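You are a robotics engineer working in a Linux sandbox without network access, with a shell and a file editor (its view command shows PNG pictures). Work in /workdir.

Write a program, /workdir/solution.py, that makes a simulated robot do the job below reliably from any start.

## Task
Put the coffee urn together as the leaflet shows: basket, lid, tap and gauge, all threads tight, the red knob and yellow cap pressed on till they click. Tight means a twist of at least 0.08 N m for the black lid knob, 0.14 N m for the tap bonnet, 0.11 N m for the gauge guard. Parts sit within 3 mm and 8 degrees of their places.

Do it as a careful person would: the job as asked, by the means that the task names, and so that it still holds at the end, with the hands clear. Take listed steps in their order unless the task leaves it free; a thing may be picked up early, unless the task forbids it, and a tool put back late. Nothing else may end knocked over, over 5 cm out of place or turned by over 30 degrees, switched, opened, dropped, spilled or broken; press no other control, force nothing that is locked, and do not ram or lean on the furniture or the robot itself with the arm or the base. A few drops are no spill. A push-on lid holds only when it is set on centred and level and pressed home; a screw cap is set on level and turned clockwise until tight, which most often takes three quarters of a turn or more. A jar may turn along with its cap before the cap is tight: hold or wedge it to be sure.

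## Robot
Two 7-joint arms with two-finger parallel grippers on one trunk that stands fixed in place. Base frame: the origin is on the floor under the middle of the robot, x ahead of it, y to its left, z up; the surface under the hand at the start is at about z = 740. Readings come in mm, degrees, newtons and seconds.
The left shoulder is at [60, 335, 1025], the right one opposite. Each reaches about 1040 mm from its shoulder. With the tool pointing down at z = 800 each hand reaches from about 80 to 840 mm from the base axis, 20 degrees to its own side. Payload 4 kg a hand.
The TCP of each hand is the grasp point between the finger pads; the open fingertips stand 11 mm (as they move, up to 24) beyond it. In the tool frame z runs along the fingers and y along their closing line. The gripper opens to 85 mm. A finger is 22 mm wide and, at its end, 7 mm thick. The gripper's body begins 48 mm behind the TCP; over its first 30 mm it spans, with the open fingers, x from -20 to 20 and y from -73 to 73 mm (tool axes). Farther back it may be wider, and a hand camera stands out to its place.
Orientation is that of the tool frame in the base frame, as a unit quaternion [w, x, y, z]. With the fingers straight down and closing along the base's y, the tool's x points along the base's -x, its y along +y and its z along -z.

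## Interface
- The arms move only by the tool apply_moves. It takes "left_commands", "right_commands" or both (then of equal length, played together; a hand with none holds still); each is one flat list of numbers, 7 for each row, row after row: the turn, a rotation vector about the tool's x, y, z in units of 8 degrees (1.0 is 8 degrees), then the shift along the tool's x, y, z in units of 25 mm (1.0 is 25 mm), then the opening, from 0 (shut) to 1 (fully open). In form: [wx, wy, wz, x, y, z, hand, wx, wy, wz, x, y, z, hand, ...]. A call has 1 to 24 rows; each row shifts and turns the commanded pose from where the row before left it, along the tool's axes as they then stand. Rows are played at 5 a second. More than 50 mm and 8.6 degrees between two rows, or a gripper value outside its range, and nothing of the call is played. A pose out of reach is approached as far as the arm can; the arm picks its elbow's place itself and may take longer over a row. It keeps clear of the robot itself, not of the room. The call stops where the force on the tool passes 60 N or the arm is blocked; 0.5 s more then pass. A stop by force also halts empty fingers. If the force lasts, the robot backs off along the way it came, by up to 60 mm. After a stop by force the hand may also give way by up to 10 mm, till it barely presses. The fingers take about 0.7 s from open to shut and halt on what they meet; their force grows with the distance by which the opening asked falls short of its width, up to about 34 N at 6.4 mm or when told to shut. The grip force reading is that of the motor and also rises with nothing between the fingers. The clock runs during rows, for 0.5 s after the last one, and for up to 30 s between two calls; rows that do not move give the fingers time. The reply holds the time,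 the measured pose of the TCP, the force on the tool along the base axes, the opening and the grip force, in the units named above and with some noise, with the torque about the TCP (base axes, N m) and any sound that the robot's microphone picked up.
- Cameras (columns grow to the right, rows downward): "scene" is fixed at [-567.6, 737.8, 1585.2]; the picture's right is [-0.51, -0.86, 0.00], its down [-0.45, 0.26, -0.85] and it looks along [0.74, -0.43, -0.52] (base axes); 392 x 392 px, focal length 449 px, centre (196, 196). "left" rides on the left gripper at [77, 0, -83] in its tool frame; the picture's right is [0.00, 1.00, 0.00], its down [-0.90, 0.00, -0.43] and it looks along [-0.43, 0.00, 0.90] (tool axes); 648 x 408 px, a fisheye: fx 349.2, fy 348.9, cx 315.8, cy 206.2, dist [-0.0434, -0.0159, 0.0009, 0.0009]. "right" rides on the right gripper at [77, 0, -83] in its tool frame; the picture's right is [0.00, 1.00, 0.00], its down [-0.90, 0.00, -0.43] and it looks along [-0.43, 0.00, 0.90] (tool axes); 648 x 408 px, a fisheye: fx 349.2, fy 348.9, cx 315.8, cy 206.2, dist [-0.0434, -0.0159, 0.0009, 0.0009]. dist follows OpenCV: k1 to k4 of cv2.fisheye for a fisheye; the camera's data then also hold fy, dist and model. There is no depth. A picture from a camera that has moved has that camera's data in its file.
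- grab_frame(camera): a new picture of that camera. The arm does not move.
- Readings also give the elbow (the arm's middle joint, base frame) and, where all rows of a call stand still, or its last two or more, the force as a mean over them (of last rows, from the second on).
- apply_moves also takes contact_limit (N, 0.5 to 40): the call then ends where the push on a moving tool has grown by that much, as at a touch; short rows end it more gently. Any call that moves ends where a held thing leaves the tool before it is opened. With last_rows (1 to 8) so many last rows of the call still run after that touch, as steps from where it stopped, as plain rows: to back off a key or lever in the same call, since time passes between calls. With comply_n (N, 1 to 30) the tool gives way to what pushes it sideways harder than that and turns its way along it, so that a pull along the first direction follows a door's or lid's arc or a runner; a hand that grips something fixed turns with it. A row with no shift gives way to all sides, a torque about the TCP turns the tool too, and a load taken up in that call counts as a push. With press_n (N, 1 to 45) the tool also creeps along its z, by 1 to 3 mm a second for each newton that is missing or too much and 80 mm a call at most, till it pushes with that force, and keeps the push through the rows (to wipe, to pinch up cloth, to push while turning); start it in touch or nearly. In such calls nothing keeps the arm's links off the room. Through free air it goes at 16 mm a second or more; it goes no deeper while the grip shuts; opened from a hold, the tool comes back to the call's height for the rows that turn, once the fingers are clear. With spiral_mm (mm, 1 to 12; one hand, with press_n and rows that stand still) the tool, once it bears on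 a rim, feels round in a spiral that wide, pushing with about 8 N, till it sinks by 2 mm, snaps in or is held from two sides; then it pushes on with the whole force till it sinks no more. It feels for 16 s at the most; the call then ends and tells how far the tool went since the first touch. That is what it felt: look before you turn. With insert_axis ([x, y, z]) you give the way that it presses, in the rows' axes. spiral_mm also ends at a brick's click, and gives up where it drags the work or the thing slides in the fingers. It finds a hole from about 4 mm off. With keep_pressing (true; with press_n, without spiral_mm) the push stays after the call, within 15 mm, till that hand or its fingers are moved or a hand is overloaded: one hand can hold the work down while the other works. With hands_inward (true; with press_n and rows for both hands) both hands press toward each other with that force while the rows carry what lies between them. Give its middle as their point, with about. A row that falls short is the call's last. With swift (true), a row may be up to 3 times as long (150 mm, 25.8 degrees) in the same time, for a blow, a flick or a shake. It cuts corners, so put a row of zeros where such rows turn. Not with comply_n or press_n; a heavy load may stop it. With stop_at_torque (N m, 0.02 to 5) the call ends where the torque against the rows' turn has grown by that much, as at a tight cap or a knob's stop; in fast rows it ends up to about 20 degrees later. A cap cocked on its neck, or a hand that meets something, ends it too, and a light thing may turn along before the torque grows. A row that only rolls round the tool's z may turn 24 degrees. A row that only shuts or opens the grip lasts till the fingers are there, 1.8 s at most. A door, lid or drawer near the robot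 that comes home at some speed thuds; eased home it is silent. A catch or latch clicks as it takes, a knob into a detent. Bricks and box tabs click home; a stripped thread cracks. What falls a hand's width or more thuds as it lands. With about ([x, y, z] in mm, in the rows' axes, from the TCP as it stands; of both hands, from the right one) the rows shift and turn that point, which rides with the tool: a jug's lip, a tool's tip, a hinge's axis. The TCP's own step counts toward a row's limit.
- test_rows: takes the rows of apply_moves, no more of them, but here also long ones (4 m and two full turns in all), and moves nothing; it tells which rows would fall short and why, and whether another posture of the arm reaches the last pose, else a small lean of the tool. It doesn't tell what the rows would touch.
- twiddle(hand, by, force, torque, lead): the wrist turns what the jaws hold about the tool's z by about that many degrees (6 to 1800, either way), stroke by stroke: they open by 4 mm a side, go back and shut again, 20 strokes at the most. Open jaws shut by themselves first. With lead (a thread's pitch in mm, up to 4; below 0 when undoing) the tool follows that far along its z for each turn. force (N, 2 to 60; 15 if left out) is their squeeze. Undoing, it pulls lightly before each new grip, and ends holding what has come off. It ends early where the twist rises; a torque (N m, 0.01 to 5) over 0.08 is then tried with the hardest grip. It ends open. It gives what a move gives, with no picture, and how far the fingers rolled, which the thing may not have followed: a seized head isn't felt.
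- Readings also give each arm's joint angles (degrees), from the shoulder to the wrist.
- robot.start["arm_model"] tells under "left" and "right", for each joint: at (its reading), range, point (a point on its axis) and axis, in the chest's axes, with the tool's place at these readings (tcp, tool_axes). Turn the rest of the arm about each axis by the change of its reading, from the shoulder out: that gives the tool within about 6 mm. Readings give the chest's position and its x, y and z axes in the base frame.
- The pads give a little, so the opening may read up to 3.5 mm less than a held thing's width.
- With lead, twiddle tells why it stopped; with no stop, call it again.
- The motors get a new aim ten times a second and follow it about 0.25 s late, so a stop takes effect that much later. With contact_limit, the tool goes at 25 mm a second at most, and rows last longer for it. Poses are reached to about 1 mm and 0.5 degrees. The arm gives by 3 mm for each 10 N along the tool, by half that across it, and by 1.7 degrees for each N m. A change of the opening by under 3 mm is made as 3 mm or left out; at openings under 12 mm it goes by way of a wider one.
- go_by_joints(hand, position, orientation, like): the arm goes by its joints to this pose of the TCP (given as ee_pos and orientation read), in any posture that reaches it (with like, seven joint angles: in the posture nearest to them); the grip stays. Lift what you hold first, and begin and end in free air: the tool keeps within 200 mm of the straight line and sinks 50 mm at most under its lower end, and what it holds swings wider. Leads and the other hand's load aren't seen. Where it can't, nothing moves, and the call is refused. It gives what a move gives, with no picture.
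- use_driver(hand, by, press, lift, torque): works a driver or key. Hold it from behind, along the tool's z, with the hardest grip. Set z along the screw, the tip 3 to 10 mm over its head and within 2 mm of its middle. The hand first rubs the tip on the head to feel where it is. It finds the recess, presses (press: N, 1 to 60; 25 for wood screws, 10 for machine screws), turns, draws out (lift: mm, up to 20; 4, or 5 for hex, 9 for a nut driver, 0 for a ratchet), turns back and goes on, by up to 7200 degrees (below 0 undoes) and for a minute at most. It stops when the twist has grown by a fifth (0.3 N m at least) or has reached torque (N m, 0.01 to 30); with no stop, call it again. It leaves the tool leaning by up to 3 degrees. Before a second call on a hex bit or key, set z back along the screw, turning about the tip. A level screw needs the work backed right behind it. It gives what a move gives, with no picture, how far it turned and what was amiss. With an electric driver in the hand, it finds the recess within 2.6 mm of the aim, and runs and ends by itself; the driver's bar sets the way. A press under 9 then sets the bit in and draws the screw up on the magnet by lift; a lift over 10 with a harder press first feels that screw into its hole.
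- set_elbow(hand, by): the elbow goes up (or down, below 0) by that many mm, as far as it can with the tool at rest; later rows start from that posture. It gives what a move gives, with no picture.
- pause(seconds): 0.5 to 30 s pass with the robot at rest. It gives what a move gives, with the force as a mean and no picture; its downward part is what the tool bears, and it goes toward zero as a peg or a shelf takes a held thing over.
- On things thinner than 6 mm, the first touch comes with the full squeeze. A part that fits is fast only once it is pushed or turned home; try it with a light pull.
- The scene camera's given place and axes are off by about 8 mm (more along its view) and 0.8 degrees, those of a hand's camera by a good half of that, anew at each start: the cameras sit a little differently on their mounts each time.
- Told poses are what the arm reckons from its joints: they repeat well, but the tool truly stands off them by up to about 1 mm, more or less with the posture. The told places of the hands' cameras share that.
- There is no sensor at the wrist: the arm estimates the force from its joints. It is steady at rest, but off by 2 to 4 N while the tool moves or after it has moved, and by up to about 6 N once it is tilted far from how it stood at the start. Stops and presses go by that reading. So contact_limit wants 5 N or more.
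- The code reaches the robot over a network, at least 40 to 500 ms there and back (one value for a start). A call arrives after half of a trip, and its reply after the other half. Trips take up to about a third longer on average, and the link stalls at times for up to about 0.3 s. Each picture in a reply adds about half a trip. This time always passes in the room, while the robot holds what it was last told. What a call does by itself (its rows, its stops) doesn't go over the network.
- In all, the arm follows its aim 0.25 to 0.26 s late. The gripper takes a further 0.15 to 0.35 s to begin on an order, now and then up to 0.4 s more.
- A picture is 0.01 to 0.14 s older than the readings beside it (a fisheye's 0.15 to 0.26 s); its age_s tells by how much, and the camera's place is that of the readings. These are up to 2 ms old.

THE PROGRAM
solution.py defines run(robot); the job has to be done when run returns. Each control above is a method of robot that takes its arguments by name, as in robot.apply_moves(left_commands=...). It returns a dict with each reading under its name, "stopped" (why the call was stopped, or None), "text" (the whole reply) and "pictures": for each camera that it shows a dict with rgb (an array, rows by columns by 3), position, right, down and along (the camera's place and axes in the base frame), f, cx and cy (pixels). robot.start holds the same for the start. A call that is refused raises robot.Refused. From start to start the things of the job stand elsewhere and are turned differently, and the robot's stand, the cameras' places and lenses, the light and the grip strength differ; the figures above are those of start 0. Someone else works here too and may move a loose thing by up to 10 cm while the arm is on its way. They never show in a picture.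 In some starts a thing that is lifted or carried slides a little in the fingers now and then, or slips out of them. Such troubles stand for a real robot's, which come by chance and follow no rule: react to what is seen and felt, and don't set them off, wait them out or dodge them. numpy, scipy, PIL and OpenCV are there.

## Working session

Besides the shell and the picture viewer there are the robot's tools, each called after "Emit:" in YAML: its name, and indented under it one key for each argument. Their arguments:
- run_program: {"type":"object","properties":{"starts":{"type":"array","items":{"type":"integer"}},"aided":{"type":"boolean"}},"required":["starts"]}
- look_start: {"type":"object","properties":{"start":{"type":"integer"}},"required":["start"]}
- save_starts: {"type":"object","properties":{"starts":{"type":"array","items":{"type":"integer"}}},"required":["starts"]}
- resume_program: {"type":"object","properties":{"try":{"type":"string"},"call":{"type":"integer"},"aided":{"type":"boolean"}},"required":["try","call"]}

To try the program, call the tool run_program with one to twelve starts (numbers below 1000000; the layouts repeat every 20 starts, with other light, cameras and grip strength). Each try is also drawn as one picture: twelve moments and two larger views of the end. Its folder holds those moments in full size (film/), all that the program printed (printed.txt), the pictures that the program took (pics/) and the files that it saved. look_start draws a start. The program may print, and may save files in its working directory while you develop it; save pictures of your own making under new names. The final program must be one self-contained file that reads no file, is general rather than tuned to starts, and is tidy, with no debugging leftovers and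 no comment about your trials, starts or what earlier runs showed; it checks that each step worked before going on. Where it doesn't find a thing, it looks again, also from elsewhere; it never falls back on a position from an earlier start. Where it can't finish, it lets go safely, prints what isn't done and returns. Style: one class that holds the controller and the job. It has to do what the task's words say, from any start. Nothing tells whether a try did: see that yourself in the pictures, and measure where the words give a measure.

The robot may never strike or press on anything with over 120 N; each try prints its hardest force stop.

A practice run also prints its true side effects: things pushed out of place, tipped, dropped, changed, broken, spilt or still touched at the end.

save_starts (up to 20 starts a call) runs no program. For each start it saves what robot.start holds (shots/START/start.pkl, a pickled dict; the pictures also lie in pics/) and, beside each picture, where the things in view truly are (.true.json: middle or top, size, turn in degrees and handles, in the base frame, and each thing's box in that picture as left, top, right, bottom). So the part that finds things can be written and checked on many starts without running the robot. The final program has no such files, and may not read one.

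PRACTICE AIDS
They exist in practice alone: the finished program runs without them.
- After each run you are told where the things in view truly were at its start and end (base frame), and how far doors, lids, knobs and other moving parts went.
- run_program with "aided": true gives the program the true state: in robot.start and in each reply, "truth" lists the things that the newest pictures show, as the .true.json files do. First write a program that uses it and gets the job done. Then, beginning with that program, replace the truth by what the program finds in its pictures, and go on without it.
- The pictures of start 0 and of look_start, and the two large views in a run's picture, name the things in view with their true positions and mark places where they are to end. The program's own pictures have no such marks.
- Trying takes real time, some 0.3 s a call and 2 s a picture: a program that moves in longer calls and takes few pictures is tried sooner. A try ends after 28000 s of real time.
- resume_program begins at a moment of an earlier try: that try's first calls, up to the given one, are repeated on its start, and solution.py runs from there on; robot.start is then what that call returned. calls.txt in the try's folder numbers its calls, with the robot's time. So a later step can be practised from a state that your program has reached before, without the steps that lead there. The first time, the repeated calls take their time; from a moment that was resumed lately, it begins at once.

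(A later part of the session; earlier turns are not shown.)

```bash
cd /workdir && ls && wc -l src/*.py && cat b.sh r.sh show.sh
```

```text
__pycache__
b.sh
dev
mk.sh
mont.py
pics
r.sh
runs
shots
show.sh
sol.py
solution.py
src
start0
tab.py
tmp
   91 src/p0_head.py
  139 src/p1_parts.py
  453 src/p2_vision.py
  228 src/p3_arm.py
  154 src/p4_find.py
  554 src/p5_job.py
 1619 total
#!/bin/bash
cd /workdir; cat src/p*.py > sol.py
if [ -n "$1" ]; then f=""; for d in "$@"; do f="$f dev/$d.py"; done; cat sol.py dev/hook.py $f > solution.py; else cp sol.py solution.py; fi
python3 -m py_compile solution.py
#!/bin/bash
# r.sh [RUN STEPNO] [extra drivers]: build the dev job, optionally resuming from a checkpoint
cd /workdir
if [ -n "$2" ]; then d=$(ls -d runs/$1* | head -1); f=$d/ck_$(printf %02d $2).ck; echo "import json; RESUME=json.loads('''$(cat $f)''')" > dev/_res.py; echo "resume try=$(basename $d) call=$(python3 -c "import json;print(json.load(open('$f'))['call'])")"; shift 2; else echo "RESUME=None" > dev/_res.py; fi
./b.sh _res job "$@"
#!/bin/bash
# show.sh RUNDIR FROM [TO]
sed -n "/$2/,/${3:-^END}/p" runs/$1/printed.txt | grep -v '^$' | sed 's/(right hand)//; s/(left hand)//; s/; the commanded pose is now the measured one//; s/stopped in row/row/; s/the torque grew by the amount asked.*/TORQUE/; s/the force on the tool cha.*/TOUCH/; s/the force on the tool.*/FORCE/; s/ tilt 0 z/ z/; s/lean \[[^]]*\] //; s/  */ /g; s/\(0\.[0-9][0-9]\)[0-9]\{4,\}/\1/g' | cut -c1-${W:-170}
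```

```bash
cd /workdir && cat src/p0_head.py src/p1_parts.py
```

```text
"""Assembles the coffee urn as its leaflet shows.

Lengths are in mm, angles in degrees, forces in N. A heading is the direction, in the base frame, in
which a tool's x axis (the side of its camera) points.
"""
from dataclasses import dataclass
from types import SimpleNamespace

import cv2
import numpy as np
from scipy.optimize import least_squares, minimize
from scipy.spatial.transform import Rotation

HANDS = ("left", "right")
OTHER = {"left": "right", "right": "left"}
UP = np.array([0.0, 0.0, 1.0])
TABLE = 740.0
TRAY = 745.0

SHOULDER = {"left": np.array([60.0, 335.0, 1025.0]), "right": np.array([60.0, -335.0, 1025.0])}
UPPER_ARM, FOREARM, WRIST = 420.8, 314.4, 309.5
SIDE = {"left": 1.0, "right": -1.0}
REACH = 720.0
FULL_OPENING = 85.0
CRUISE = 890.0

CAMERA_PLACE = np.array([76.8, 0.0, -82.5])
CAMERA_AXES = np.array([[0.0, -0.90259, -0.43051], [1.0, 0.0, 0.0], [0.0, -0.43051, 0.90259]])


class Setback(Exception):
    """Something did not go as planned; the step may be tried again."""


class Unfinished(Exception):
    """The job cannot go on."""


def vec(*values):
    return np.array(values, float)


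def unit(v):
    return v / (np.linalg.norm(v, axis=-1, keepdims=True) + 1e-12)


def toward(angle):
    return vec(np.cos(np.radians(angle)), np.sin(np.radians(angle)), 0.0)


def bearing(v):
    return float(np.degrees(np.arctan2(v[1], v[0])))


def wrap(angle, period=360.0):
    return (angle + period / 2) % period - period / 2


def at_height(point, z):
    return vec(point[0], point[1], z)


def apart(a, b):
    return float(np.hypot(a[0] - b[0], a[1] - b[1]))


def turned(rotvec):
    return Rotation.from_rotvec(rotvec, degrees=True).as_matrix()


def rotvec_of(matrix):
    return Rotation.from_matrix(matrix).as_rotvec(degrees=True)


def swing(a, b):
    """The shortest rotation that takes direction a to direction b, as a rotation vector."""
    axis = np.cross(a, b)
    return unit(axis) * np.degrees(np.arctan2(np.linalg.norm(axis), np.dot(a, b)))


def facing(heading, pitch=0.0):
    """Tool axes with the fingers down, pitched away from the camera's side."""
    x = toward(heading)
    return np.column_stack([x, np.cross(-UP, x), -UP]) @ turned([0.0, -pitch, 0.0])


def fingertip(opening):
    """How far the fingertips stand beyond the TCP."""
    return float(np.sqrt(57.5 ** 2 - (opening / 2 - 5.7) ** 2) - 33.4)


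# -------------------------------------------------------------------- the parts

SECTION_SCALE = 4
# Hue, its spread and the least saturation of the plain colours.
HUES = {"red": (7, 11, 0.28), "orange": (26, 9, 0.31), "yellow": (51, 15, 0.31), "blue": (218, 18, 0.16)}


def circle(count):
    angle = np.linspace(0, 2 * np.pi, count, endpoint=False)
    return np.column_stack([np.cos(angle), np.sin(angle), 0 * angle])


@dataclass(eq=False)
class Shape:
    """A turned shape. Its profile is (radius, height) pairs up the outside, over the top and down the
    inside; rings are the indices of those that show as edges."""
    name: str
    colour: str
    profile: list
    rings: tuple
    shown_from: float = -1.0
    reversible: bool = False

    def __post_init__(self):
        self.profile = profile = np.array(self.profile, float)
        self.radius, self.height = profile.max(0)
        self.spacing = self.radius / 12 + 0.6
        section = np.zeros((int(self.height * SECTION_SCALE) + 2, int(self.radius * SECTION_SCALE) + 2), np.uint8)
        cv2.fillPoly(section, [np.round(profile * SECTION_SCALE).astype(np.int32)], 1)
        self.section = cv2.erode(section, np.ones((3, 3), np.uint8)) > 0
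        rings = [(circle(int(2 * np.pi * r / self.spacing) + 4), r, z) for r, z in profile[list(self.rings)]]
        self.ring_points = np.concatenate([c * r + UP * z for c, r, z in rings])
        self.ring_tangents = np.concatenate([np.cross(UP, c) for c, _, _ in rings])
        bands = [a + (b - a) * t for a, b in zip(profile, profile[1:]) for t in (0.3, 0.7)]
        self.skin = np.concatenate([circle(int(5 + 9 * r / self.radius)) * r + UP * z for r, z in bands])

    def lying(self):
        """The slope of the axis and the height of the middle when the shape lies on its side."""
        slopes = np.radians(np.arange(-40, 40, 0.5))
        heights = (np.outer(np.cos(slopes), self.profile[:, 0])
                   - np.outer(np.sin(slopes), self.profile[:, 1] - self.height / 2)).max(1)
        return slopes[heights.argmin()], heights.min()

    def slices(self, foot, axis):
        """The middles and radii of some cuts across the shape."""
        outside = self.profile[:self.profile[:, 1].argmax() + 1]
        cuts = [a + (b - a) * t for a, b in zip(outside, outside[1:])
                for t in np.linspace(1, 0, int(abs(b[1] - a[1]) / 15) + 1, endpoint=False)]
        return [(foot + axis * z, r) for r, z in [outside[0], *cuts]]


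PUMP = Shape("pump tube", "steel", [(0, 0), (25, 0), (25, 2), (5, 15), (5, 76), (10, 76), (10, 79), (5, 79), (5, 165),
                                    (3.3, 165), (3.3, 150), (0, 150)], (2, 6, 8, 9))
WIDE_SPRING = Shape("wide basket spring", "steel", [(7.7, 0), (9.5, 0), (9.5, 21.5), (7.7, 21.5), (7.7, 0)], (1, 2, 3),
                    reversible=True)
BASKET = Shape("coffee basket", "steel", [(6, 0), (58, 0), (58, 46), (60, 46), (60, 48), (57, 48), (57, 3), (8, 3),
                                          (8, 46), (6, 46)], (1, 4, 5, 6, 8, 9))
FILTER = Shape("mesh filter", "mirror", [(10, 0), (54, 0), (54, 3), (50, 3), (13, 3), (13, 22), (10, 22)], (1, 2, 3, 4, 5, 6))
SPREADER = Shape("water spreader", "steel", [(6, 0), (61, 0), (61, 2.5), (11, 2.5), (11, 16), (6, 16)], (2, 3, 4, 5))
LID = Shape("urn lid", "steel", [(0, 0), (70, 0), (70, 9), (78, 9), (78, 11.5), (70, 13), (12, 22), (12, 31), (3, 31),
                                 (3, 43), (0, 43)], (4, 6, 7, 9))
KNOB = Shape("black lid knob", "black", [(0, 0), (10, 0), (10, 12), (17, 16), (17, 25), (14, 28), (0, 28)], (1, 3, 4))
CUP = Shape("seat cup", "orange", [(0, 0), (9.2, 0), (9.2, 18), (5.3, 18), (5.3, 6), (0, 6)], (1, 2, 3))
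STEM = Shape("tap stem", "white", [(0, 0), (5, 0), (5, 12), (9, 12), (9, 15), (3, 15), (3, 62), (0, 62)], (3, 4, 6), 11)
NARROW_SPRING = Shape("narrow tap spring", "steel", [(5.2, 0), (6.8, 0), (6.8, 19.5), (5.2, 19.5), (5.2, 0)], (1, 2, 3),
                      reversible=True)
BONNET = Shape("tap bonnet", "black", [(14, 0), (17.5, 0), (17.5, 23), (4.5, 23), (4.5, 18), (14, 18)], (1, 2, 3))
RED_KNOB = Shape("red tap knob", "red", [(0, 0), (7, 0), (7, 14), (11, 19), (11, 28), (8.5, 31), (0, 31)], (1, 3, 4))
SEAL = Shape("gauge seal", "blue", [(3.2, 0), (7.2, 0), (7.2, 9), (3.2, 9)], (1, 2, 3), reversible=True)
GLASS = Shape("gauge tube", "steel", [(5, 0), (7, 0), (7, 124), (5, 124)], (1, 2, 3), 14, reversible=True)
GUARD = Shape("gauge guard", "steel", [(11, 0), (14.6, 0), (14.6, 15.5), (9.8, 15.5), (10.2, 131), (8, 131), (8, 9), (11, 9)],
              (1, 2, 4, 5))
CAP = Shape("gauge cap", "yellow", [(0, 0), (12.5, 0), (12.5, 16), (10.5, 19), (0, 19)], (1, 2))
TAP = Shape("tap", "mirror", [(0, 0), (13.5, 0), (13.5, 45), (11.5, 45), (10, 43.5), (10, 13), (0, 13)], (1, 2, 3, 4))
SOCKET = Shape("gauge socket", "mirror", [(0, 0), (11.5, 0), (11.5, 30), (9.3, 30), (8, 28.7), (8, 13), (0, 13)], (1, 2, 3, 4))
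URN = Shape("coffee urn body", "mirror", [(0, 0), (78, 0), (78, 30), (74, 30), (74, 212), (75.5, 212), (75.5, 215), (72.5, 215),
                                          (72.5, 50), (0, 50)], (1, 6, 7))
RIM = Shape("urn's rim", "mirror", [(72.5, 0), (75.5, 0), (75.5, 3), (72.5, 3)], (2, 3))
TOP_COILS = {spring: Shape("top coil", "steel", spring.profile * [1, 0.07] + [0, spring.height - 2], (2, 3))
             for spring in (WIDE_SPRING, NARROW_SPRING)}
HANDLE_REACH, HANDLE_HEIGHT = 99.0, 918.0

# Where the urn's fixtures stand: distance from its axis, angle from the tap's side, height of the foot.
SITES = {URN: (0.0, 0.0, TABLE), TAP: (133.0, 0.0, 799.0), SOCKET: (116.0, -47.0, 799.0)}

# The parts of each hand, those that are easiest to tell apart first.
PARTS = {"left": [FILTER, LID, BASKET, PUMP],
         "right": [SPREADER, CUP, RED_KNOB, CAP, SEAL, BONNET, KNOB, STEM, WIDE_SPRING, GLASS, GUARD, NARROW_SPRING]}
OFTEN_LYING = {GUARD, NARROW_SPRING}


@dataclass(eq=False)
class Step:
    """How one part is fitted. Heights are those of feet in the base frame, unless said otherwise."""
    part: Shape
    hand: str
    width: float            # where it is gripped
    tips: float             # height of the fingertips over its foot
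    site: Shape             # the fixture that it belongs to
    guide: Shape            # what it goes into or over
    release: float          # where it is let go
    seat: float             # where it ends
    shows: float            # how well a picture must agree for it to count as being there
    slack: float = 2.2      # how far above its release it may stop, being past all that it could catch on
    squeeze: float = 85.0   # by how much the opening asked falls short of the width
    pitch: float = 0.0
    twist: float = 0.0      # at which a screwed part is left, in N m
    clicks: bool = False


STEPS = [
    Step(PUMP, "left", 10, 115, URN, RIM, 786, 786, 0.28, 8),
    Step(WIDE_SPRING, "right", 19, 8, URN, PUMP, 894, 865, 0.16, 20, squeeze=3),
    Step(BASKET, "left", 16, 23, URN, PUMP, 887, 887, 0.28, 20),
    Step(FILTER, "left", 26, 8, URN, BASKET, 890, 890, 0.46, 15),
    Step(SPREADER, "right", 22, 5, URN, BASKET, 935, 935, 0.52, 8),
    Step(LID, "left", 24, 24, URN, RIM, 946, 946, 0.26, 3),
    Step(KNOB, "right", 34, 12, URN, LID, 980, 977, 0.2, 4.5, twist=0.18),
    Step(CUP, "right", 18, 11, TAP, TAP, 833, 812, 0.15, 6, squeeze=5),
    Step(STEM, "right", 6, 40, TAP, TAP, 818, 818, 0.3, 5),
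    Step(NARROW_SPRING, "right", 13.5, 9, TAP, TAP, 835, 833, 0.24, 5, squeeze=3.5),
    Step(BONNET, "right", 36, 8, TAP, TAP, 841, 835.5, 0.28, twist=0.25),
    Step(RED_KNOB, "right", 22, 13, TAP, BONNET, 869, 867.5, 0.2, 6, clicks=True),
    Step(SEAL, "right", 14.5, 4.5, SOCKET, SOCKET, 826.5, 812, 0.15, squeeze=5.5, pitch=10),
    Step(GLASS, "right", 14, 95, SOCKET, SOCKET, 821, 821, 0.28, 4, squeeze=6),
    Step(GUARD, "right", 20.5, 115, SOCKET, GLASS, 827, 821.5, 0.28, twist=0.2),
    Step(CAP, "right", 25, 7, SOCKET, GUARD, 948, 946, 0.2, clicks=True),
]
SEATS = {step.part: step.seat for step in STEPS} | {fixture: site[2] for fixture, site in SITES.items()} | {RIM: 952.0}

# The urn is worked on at this distance ahead, with its tap on this side: both arms reach all of it there.
WORK_DISTANCE = 497.0
WORK_SIDE = -30.0

THREAD_TURN = 1080.0
TIPPING = -55.0  # the pitch at which a part is taken that is to be tipped by a quarter turn
ALL_ROUND = np.arange(-180.0, 180.0, 15.0)
```

```bash
cd /workdir && cat src/p2_vision.py
```

```text
# -------------------------------------------------------------------- cameras

def view_of(picture, place, opening, mount):
    """A hand camera's picture with the tool's pose and the maps that the searches read."""
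    u, _, vt = np.linalg.svd(np.column_stack([picture[key] for key in ("right", "down", "along")]))
    axes = u @ vt @ CAMERA_AXES.T
    view = SimpleNamespace(
        place=(place + np.array(picture["position"]) - axes @ CAMERA_PLACE) / 2, axes=axes, opening=opening,
        focal=vec(picture["f"], picture["fy"]), middle=vec(picture["cx"], picture["cy"]) - 0.5,
        bend=np.array(picture["dist"]), maps={},
        image=cv2.GaussianBlur(np.asarray(picture["rgb"], np.float32), (0, 0), 0.7))
    mount_camera(view, mount)
    view.free = ~hand_mask(view)
    return view


def mount_camera(view, mount):
    """Places a view's camera; mount is its shift and turn, in the tool's axes, from where it is told."""
    view.eye = view.place + view.axes @ (CAMERA_PLACE + mount[:3])
    view.lens = view.axes @ turned(mount[3:]) @ CAMERA_AXES


def fisheye(view, angle):
    return angle * np.polyval([*view.bend[::-1], 1.0], angle * angle)


def project(view, points):
    q = (points - view.eye) @ view.lens
    off = np.hypot(q[..., 0], q[..., 1]) + 1e-9
    angle = np.minimum(np.arctan2(off, q[..., 2]), 1.4)
    return q[..., :2] * (fisheye(view, angle) / off)[..., None] * view.focal + view.middle


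def sight(view, pixels):
    m = (np.asarray(pixels, float) - view.middle) / view.focal
    off = np.linalg.norm(m, axis=-1, keepdims=True) + 1e-9
    angle = off.copy()
    for _ in range(8):
        angle *= off / fisheye(view, angle)
    return np.concatenate([m * np.sin(angle) / off, np.cos(angle)], -1) @ view.lens.T


def on_level(view, pixels, z):
    rays = sight(view, pixels)
    return view.eye + rays * (z - view.eye[2]) / np.minimum(rays[..., 2:], -0.05)


def at_pixels(image, pixels):
    """An image's values at pixels, zero outside it."""
    u, v = np.moveaxis(np.round(pixels).astype(int), -1, 0)
    within = (u >= 0) & (v >= 0) & (u < image.shape[1]) & (v < image.shape[0])
    values = image[np.where(within, v, 0), np.where(within, u, 0)]
    return values * within.reshape(within.shape + (1,) * (image.ndim - 2))


def fill_hull(mask, pixels):
    hull = cv2.convexHull(np.round(np.clip(pixels, -2000, 2000) * 8).astype(np.int32))
    cv2.fillConvexPoly(mask, hull, 1, shift=3)


def hand_mask(view):
    """The pixels that show the fingers, or lie beyond the lens."""
    mask = np.zeros(view.image.shape[:2], np.uint8)
    tip, gap = fingertip(view.opening), view.opening / 2
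    links = [(10, [(gap, tip), (gap + 8, tip), (gap + 15, tip - 10), (gap, tip - 38), (gap + 17, tip - 38)]),
             (14, [(gap + 2, tip - 36), (gap + 17, tip - 33), (gap + 2, tip - 55), (gap + 32, tip - 44),
                   (gap + 34, tip - 58)]),
             (20, [(gap + 2, tip - 46), (gap + 15, tip - 44), (6, -70), (20, -80)]),
             (14, [(gap + 22, tip - 47), (gap + 33, tip - 47), (72, -75), (30, -80)])]
    for half, section in links:
        corners = np.array([(x, y, z) for x in (-half, half) for y, z in section])
        corners = (corners[:, None] + corners[None]).reshape(-1, 3) / 2
        for side in (-1, 1):
            fill_hull(mask, project(view, view.place + (corners * [1, side, 1]) @ view.axes.T))
    rows, columns = np.indices(mask.shape)
    mask[np.hypot(columns - view.middle[0], rows - view.middle[1]) > 0.95 * view.focal[0]] = 1
    mask[[0, -1]] = mask[:, [0, -1]] = 1
    return cv2.dilate(mask, np.ones((5, 5), np.uint8)) > 0


def edge_map(view):
    """For each pixel, the doubled angle of the edge through it, as a vector of length 1 at clear edges."""
    image = np.sqrt(view.image + 8)
    gx, gy = (cv2.Sobel(image, cv2.CV_32F, dx, 1 - dx, scale=1 / 8) for dx in (1, 0))
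    strength = (gx * gx + gy * gy).sum(2)
    floor = 0.02 + 4 * np.median(strength[view.free])
    return np.dstack([(gx * gx - gy * gy).sum(2), 2 * (gx * gy).sum(2)]) / (strength + floor)[..., None]


def detail_map(view):
    """For each pixel, a vector of length 1 where there is fine detail, and of length 0 on a bare floor."""
    image = np.sqrt(view.image + 8)
    fine = cv2.GaussianBlur(((image - cv2.GaussianBlur(image, (0, 0), 1.2)) ** 2).sum(2), (0, 0), 1.2) ** 1.5
    return np.dstack([fine / (fine + (0.012 + 5 * np.median(fine[view.free]) ** (2 / 3)) ** 1.5), 0 * fine])


def blurred(view, kind, blur):
    """One of those two maps, blurred, and blank where the picture shows the hand."""
    if kind not in view.maps:
        view.maps[kind] = (kind(view) * view.free[..., None]).astype(np.float32)
    if (kind, blur) not in view.maps:
        view.maps[kind, blur] = cv2.GaussianBlur(view.maps[kind], (0, 0), blur)
    return view.maps[kind, blur]


def ramp(values, low, high):
    return np.clip((values - low) / (high - low), 0, 1)


def colour_map(view, colour):
    """How well each pixel fits a colour, from 0 to 1."""
    if colour not in view.maps:
        hue, saturation, value = cv2.split(cv2.cvtColor(view.image / 255, cv2.COLOR_RGB2HSV))
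        green = ramp(abs(wrap(hue - 135)), 65, 45) * ramp(saturation, 0.1, 0.22)
        if colour in HUES:
            middle, spread, least = HUES[colour]
            fit = ramp(abs(wrap(hue - middle)), spread + 6, spread) * ramp(saturation, least, least + 0.14)
        else:
            tray = np.median(np.append(saturation[green > 0.9], 0.3))
            plain = (1 - green * ramp(saturation / tray, 0.65, 0.9)) * ramp(saturation, 0.6, 0.4)
            light = value / np.percentile(value[view.free], 70)
            fit = {"green": green, "black": ramp(light, 0.8, 0.62), "white": plain * ramp(light, 0.5, 0.75),
                   "steel": 0.25 + 0.75 * cv2.dilate(plain * ramp(value, 0.08, 0.2), np.ones((3, 3))),
                   "mirror": np.ones_like(hue)}[colour]
        view.maps[colour] = (fit * view.free).astype(np.float32)
    return view.maps[colour]


def sample(image, pixels):
    """An image's values between pixels, zero outside it."""
    values = cv2.remap(image, pixels.reshape(1, -1, 2).astype(np.float32), None, cv2.INTER_LINEAR)
    return values.reshape(pixels.shape[:-1] + image.shape[2:])


# -------------------------------------------------------------------- turned shapes in a picture

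FAINT, CLEAR = 0.2, 0.33
SLIDES = np.eye(6)[:2]
SHIFTS = np.diag([1.0, 1.0, 2.0, 0.0, 0.0, 0.0])[:3]


def frame_about(axis, toward_eye):
    """Axes with z along a shape's axis and x toward the eye."""
    across = toward_eye - (toward_eye @ axis) * axis + vec(1e-6, 2e-6, 3e-6)
    x = unit(across - (across @ axis) * axis)
    return np.column_stack([x, np.cross(axis, x), axis])


def unhidden(shape, points, eye):
    """Which points the shape itself leaves in sight; all is in the shape's own axes."""
    steps = np.geomspace(0.8, 2 * shape.radius + shape.height, 40)[:, None, None]
    path = points + steps * unit(eye - points)
    cells = np.stack([np.hypot(path[..., 0], path[..., 1]), path[..., 2]], -1) * SECTION_SCALE
    covered = at_pixels(shape.section, cells).any(0)
    return ~covered & (points[:, 2] >= shape.shown_from)


def skin_of(shape, foot, axis, eye):
    """Points of a turned shape's surface that are in sight, as offsets from its foot."""
    frame = frame_about(axis, eye - foot)
    return shape.skin[unhidden(shape, shape.skin, (eye - foot) @ frame)] @ frame.T


def edges_of(shape, foot, axis, eye):
    """Points on the edges that a turned shape shows, as offsets from its foot, and their directions."""
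    frame = frame_about(axis, eye - foot)
    eye = (eye - foot) @ frame
    points, tangents = [shape.ring_points], [shape.ring_tangents]
    for (r0, z0), (r1, z1) in zip(shape.profile, shape.profile[1:]):
        if z1 - z0 > 2.5:
            cosine = (r0 + (eye[2] - z0) * (r1 - r0) / (z1 - z0)) / (eye[0] + 1e-6)
            if abs(cosine) < 0.97:
                count = int((z1 - z0) / shape.spacing * eye[0] / np.linalg.norm(eye)) + 1
                share = (np.arange(count)[:, None] + 0.5) / count
                for sine in vec(-1, 1) * np.sqrt(1 - cosine ** 2):
                    low, high = vec(r0 * cosine, r0 * sine, z0), vec(r1 * cosine, r1 * sine, z1)
                    points.append(low + share * (high - low))
                    tangents.append(unit(high - low) + 0 * share)
    points, tangents = np.concatenate(points), np.concatenate(tangents)
    shown = unhidden(shape, points, eye)
    return points[shown] @ frame.T, tangents[shown] @ frame.T


def outline(view, shape, foot, axis):
    """The pixels round a shape's outline, in turn."""
    round_about = circle(30) @ frame_about(axis, view.eye - foot).T
    rings = project(view, foot + shape.profile[:, :1, None] * round_about + shape.profile[:, 1:, None] * axis)
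    corner = rings.min((0, 1)) - 1
    rings = 2 * (rings - corner)
    mask = np.zeros(rings.max((0, 1)).astype(int)[::-1] + 3, np.uint8)
    for low, high in zip(rings, rings[1:]):
        fill_hull(mask, np.concatenate([low, high]))
    return max(cv2.findContours(mask, cv2.RETR_EXTERNAL, cv2.CHAIN_APPROX_NONE)[0], key=len)[:, 0] / 2 + corner


def hide(view, shape, foot, axis):
    """Leaves out of a view what a shape covers."""
    mask = cv2.fillPoly(np.zeros(view.free.shape, np.uint8), [np.round(outline(view, shape, foot, axis)).astype(np.int32)], 1)
    covered = cv2.dilate(mask, np.ones((5, 5), np.uint8)) > 0
    for image in (view.free, *view.maps.values()):
        image[covered] = 0


def doubled(normals):
    u, v = normals.T
    return np.column_stack([u * u - v * v, 2 * u * v])


def edge_cue(view, shape, foot, axis):
    """A shape's edges as a cue: a map, layers of points (from the foot) at which it is read, the weights
    with which the layers add up, and the direction of the edge at each point."""
    points, tangents = edges_of(shape, foot, axis, view.eye)
    here, ahead = project(view, foot + np.stack([points, points + 0.2 * tangents]))
    normals = -doubled(unit(ahead - here))
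    return edge_map, points[None], normals[None], normals


def outline_cue(view, shape, foot, axis):
    """Detail just inside a shape's outline and none just outside, as a cue."""
    pixels = outline(view, shape, foot, axis)
    normals = unit(np.roll(pixels, -4, 0) - np.roll(pixels, 4, 0))[::3, ::-1] * [-1, 1]
    layers = pixels[::3] + vec(0.5, 6.0)[:, None, None] * normals
    points = on_level(view, layers, middle_of(shape, foot, axis)[2]) - foot
    return detail_map, points, np.multiply.outer([1, -1], np.tile([1, 0], (len(normals), 1))), doubled(normals)


def cue_for(axis):
    """Edges place a standing shape best; a lying one shows too many lines of its own."""
    return edge_cue if abs(axis[2]) > 0.9 else outline_cue


def balanced(fits, normals):
    """The mean fit of a cue's points, with half the weight on those whose direction fits worst."""
    main = unit(normals.sum(0))
    kinds = np.maximum(normals @ np.array([main, -main, [-main[1], main[0]], [main[1], -main[0]]]).T + 0.1, 0)
    return (fits.mean(-1) + (fits @ (kinds / (kinds.sum(0) + 1e-6))).min(-1)) / 2


def agreement(view, shape, foot, axis, blur=0.7, cue=edge_cue):
    """How well a picture bears a pose out (up to 1), and the share of the cue that it could show."""
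    kind, points, weights, normals = cue(view, shape, foot, axis)
    pixels, skin = project(view, foot + points), project(view, foot + skin_of(shape, foot, axis, view.eye))
    seen, skin_seen = at_pixels(view.free, pixels).all(0), at_pixels(view.free, skin)
    if seen.sum() < 8 or not skin_seen.any():
        return 0.0, 0.0
    fit = balanced((sample(blurred(view, kind, blur), pixels) * weights).sum((0, 2))[seen], normals[seen])
    return float(fit * sample(colour_map(view, shape.colour), skin)[skin_seen].mean()), float(seen.mean())


def refine(views, shape, foot, axis, freedom, blurs=(2.0, 0.7)):
    """Moves a pose, by the rows of freedom (a shift and a turn about the middle), to where it fits best."""
    freedom = np.array(freedom, float)
    for blur in blurs:
        half = axis * shape.height / 2
        cues = [(view, *cue_for(axis)(view, shape, foot, axis)) for view in views]

        def misfit(amounts):
            change = amounts @ freedom
            turn = turned(change[3:]).T
            total = 0.0
            for view, kind, points, weights, normals in cues:
                pixels = project(view, foot + half + change[:3] + (points - half) @ turn)
                total -= (sample(blurred(view, kind, blur), pixels) * weights).sum() / len(normals)
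            return total

        simplex = np.vstack([np.zeros(len(freedom)), np.eye(len(freedom)) * blur])
        change = minimize(misfit, simplex[0], method="Nelder-Mead",
                          options={"initial_simplex": simplex, "xatol": 0.04 * blur, "fatol": 1.0}).x @ freedom
        axis = turned(change[3:]) @ axis
        foot = foot + half + change[:3] - axis * shape.height / 2
    return foot, axis


def scan(view, shape, level, axes, wanted, count):
    """The likeliest poses of a shape whose middle is on a level, with one of the axes, where wanted(places)."""
    scale = view.focal[0] / max(view.eye[2] - level, 60.0)
    stride = int(np.clip(round(scale * shape.radius / 9), 1 if len(axes) == 1 else 2, 4))
    pad, tile, cue = 200, 54 if len(axes) == 1 else 108, cue_for(axes[0])
    image = blurred(view, edge_map if cue is edge_cue else detail_map, max(0.7 * stride, 1.0))
    image, colours = np.pad(image.view(np.complex64)[..., 0], pad), np.pad(colour_map(view, shape.colour), pad)
    found = []
    for top, left in np.ndindex(-(-view.free.shape[0] // tile), -(-view.free.shape[1] // tile)):
        grid = np.mgrid[left * tile:(left + 1) * tile:stride, top * tile:(top + 1) * tile:stride].T
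        places = on_level(view, grid, level)
        keep = wanted(places) & at_pixels(view.free, grid)
        if not keep.any():
            continue
        rows, columns = np.nonzero(keep)
        row, column = int(rows.mean()), int(columns.mean())

        def values(source, offsets):
            """A map at offsets from each kept place, reckoned along one row and one column of the tile."""
            across, down = (project(view, line[:, None] + offsets) for line in (places[row], places[:, column]))
            across, down = (np.round(p).astype(int) @ [1, source.shape[1]] for p in (across + pad, down - down[row]))
            return source.take(across[columns] + down[rows], mode="clip")

        best = []
        for axis in axes:
            half = axis * shape.height / 2
            foot = places[row, column] - half
            _, points, weights, normals = cue(view, shape, foot, axis)
            pick = np.linspace(0, len(normals) - 1, 70).astype(int)
            fits = sum((values(image, layer[pick] - half) * (weight[pick] @ [1, -1j]).astype(np.complex64)).real
                       for layer, weight in zip(points, weights))
            skin = skin_of(shape, foot, axis, view.eye)
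            score = balanced(fits, normals[pick]) * values(colours, skin[::len(skin) // 16 + 1] - half).mean(1)
            best.append((score.max(), places[keep][score.argmax()] - half, axis))
        found += sorted(best, key=lambda entry: -entry[0])[:2]
    return [entry[1:] for entry in sorted(found, key=lambda entry: -entry[0])[:count]]


def support(views, shape, foot, axis):
    """How well the pictures together bear out that a loose part has a pose."""
    scores, shares = np.array([agreement(view, shape, foot, axis, cue=cue)
                               for view in views for cue in (edge_cue, outline_cue)]).T
    return float(scores @ shares ** 2 / max((shares ** 2).sum(), 1.6))


def floor_at(views, shape, foot, axis):
    """The height of what a thing stands on: the green tray or the table."""
    green = []
    for view in views:
        pixels = project(view, foot + outline_cue(view, shape, foot, axis)[1][1])
        places = on_level(view, pixels, TRAY)
        beside = np.any([near(middle, radius + 25)(places) for middle, radius in shape.slices(foot, axis)], 0)
        green += list(sample(colour_map(view, "green"), pixels)[beside & at_pixels(view.free, pixels)])
    return TRAY if sum(green) > 0.35 * len(green) else TABLE


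def roughness(view, points):
    """How much detail shows at points: near 0 on a bare floor, 1 where they are not in the picture."""
    pixels = project(view, points)
    return np.where(at_pixels(view.free, pixels), ramp(at_pixels(blurred(view, detail_map, 0.7), pixels)[..., 0], 0.2, 0.9), 1)


def freedom_of(axis):
    """The ways in which a thing may be shifted on its floor."""
    if abs(axis[2]) > 0.9:
        return SLIDES
    return [[*(2 * unit(at_height(axis, 0))), 0, 0, 0], [*unit(np.cross(UP, axis)), 0, 0, 0], [0, 0, 0, 0, 0, 1.5]]


def search(views, shape, wanted, toppled, count=3):
    """Poses of a loose part as (support, foot, axis), the best first."""
    attitudes = [([UP], shape.height / 2, 1.0)]
    if toppled and shape.radius < 30:
        slope, height = shape.lying()
        turns = circle(max(int(shape.height / 2), 18))
        attitudes.append((turns * np.cos(slope) + UP * np.sin(slope), height, 1.0))
        if not shape.reversible:
            attitudes.append(([-UP], shape.height / 2, 0.85))
    found = []
    for axes, height, weight in attitudes:
        for view in views:
            poses = scan(view, shape, TRAY - 2 + height, axes, wanted, count)
            if len(axes) > 1:
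                poses += [(foot + axis * shape.height * [1, 1, 0], axis * [-1, -1, 1]) for foot, axis in poses[:2]]
            for foot, axis in poses:
                middle = foot + axis * shape.height / 2
                middle = on_level(view, project(view, middle), floor_at([view], shape, foot, axis) + height)
                showing = [v for v in views if v is view or at_pixels(v.free, project(v, middle[None]))[0]]
                pose = refine(showing, shape, middle - axis * shape.height / 2, axis, freedom_of(axis))
                if wanted(middle_of(shape, *pose)[None])[0]:
                    found.append((weight * support(showing, shape, *pose), *pose))
    best = []
    for entry in sorted(found, key=lambda entry: -entry[0]):
        if all(apart(middle_of(shape, *entry[1:]), middle_of(shape, *other[1:])) > 12 for other in best):
            best.append(entry)
    return best


def confirm(views, shape, foot, axis):
    """How well two pictures both bear out a pose, as (support, foot, axis). They may give it another height."""
    def rated(pose):
        low, high = sorted(support([view], shape, *pose) for view in views)
        return min((low + high) / 2, 1.5 * low), *pose

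    level = rated(refine(views, shape, foot, axis, freedom_of(axis)))
    free = rated(refine(views, shape, foot, axis, [*freedom_of(axis), SHIFTS[2]], (3.0, 1.5, 0.7)))
    rise = free[1][2] - foot[2]
    return free if free[0] > 1.1 * level[0] and 3 < abs(rise) and -7 < rise < 15 and free[1][2] > TABLE - 2 else level


def middle_of(shape, foot, axis):
    return foot + axis * shape.height / 2


def mount_from(views, mark, foot):
    """How a camera sits on its hand, from views of a flat part that stands near foot, at that height."""
    mount, face = np.zeros(6), UP * mark.profile[2, 1]
    for first in (True, False):
        pixels = []
        for view in views:
            mount_camera(view, mount)
            guesses = first and scan(view, mark, foot[2] + mark.height / 2, [UP], near(foot, 45), 1)
            seen, _ = refine([view], mark, guesses[0][0] if guesses else foot, UP, SHIFTS, (3.0, 1.5, 0.7))
            pixels.append(project(view, seen + face))

        def misfit(unknowns):
            for view in views:
                mount_camera(view, unknowns[:6])
            point = at_height(unknowns[6:], foot[2]) + face
            return np.concatenate([*(project(view, point) - pixel for view, pixel in zip(views, pixels)),
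                                   unknowns[:6] * [0.02, 0.02, 0.02, 0.2, 0.2, 0.2]])

        fit = least_squares(misfit, [*mount, *foot[:2]], loss="soft_l1", f_scale=0.3)
        mount, foot = fit.x[:6], at_height(fit.x[6:], foot[2])
    print('calib', mount, foot, abs(fit.fun[:-6]).round(2))  # DEV
    return mount, np.percentile(abs(fit.fun[:-6]), 75)


def near(place, distance):
    return lambda places: np.linalg.norm((places - place)[..., :2], axis=-1) < distance


def locate(view, shape, guess, distance):
    """The likeliest foot of an upright shape on the level of a guess and near it, as (support, foot)."""
    starts = scan(view, shape, guess[2] + shape.height / 2, [UP], near(guess, distance), 3)
    feet = [refine([view], shape, foot, UP, SLIDES, (2.5, 0.7))[0] for foot, _ in [(guess, UP), *starts]]
    scored = [(agreement(view, shape, foot, UP)[0], foot) for foot in feet]
    return max(scored, key=lambda entry: entry[0] - 0.1 * apart(entry[1], guess) / distance)


def handle_side(view, urn):
    """The direction, up to a half turn, in which the urn's black handles stand out."""
    shade = np.log(view.image.mean(2) + 10)

    def contrast(side):
        gains = []
        for turn in (0, 180):
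            middle, along = at_height(urn + HANDLE_REACH * toward(side + turn), HANDLE_HEIGHT), toward(side + turn + 90)
            bar = middle + np.outer(np.arange(-27, 28, 3), along)
            on, beside = project(view, bar), project(view, bar + 9 * toward(side + turn))
            seen = at_pixels(view.free, on) & at_pixels(view.free, beside)
            gains.append(np.clip(sample(shade, beside) - sample(shade, on), -0.6, 0.6) * seen)
        return np.mean(gains)

    return max(np.arange(0.0, 180.0, 1.0), key=contrast)


def fixtures_in(view, urn, side):
    """How well a picture shows the tap and the socket about a side of the urn, and at which side it does best."""
    def score(angle):
        return np.mean([agreement(view, fixture, fixture_foot(fixture, urn, angle), UP, 1.2)[0] for fixture in (TAP, SOCKET)])

    return max((score(angle), wrap(angle)) for angle in side + np.arange(-8, 8.1, 0.5))


def fixture_foot(fixture, urn, tap_side):
    reach, turn, z = SITES[fixture]
    return at_height(urn + reach * toward(tap_side + turn), z)
```

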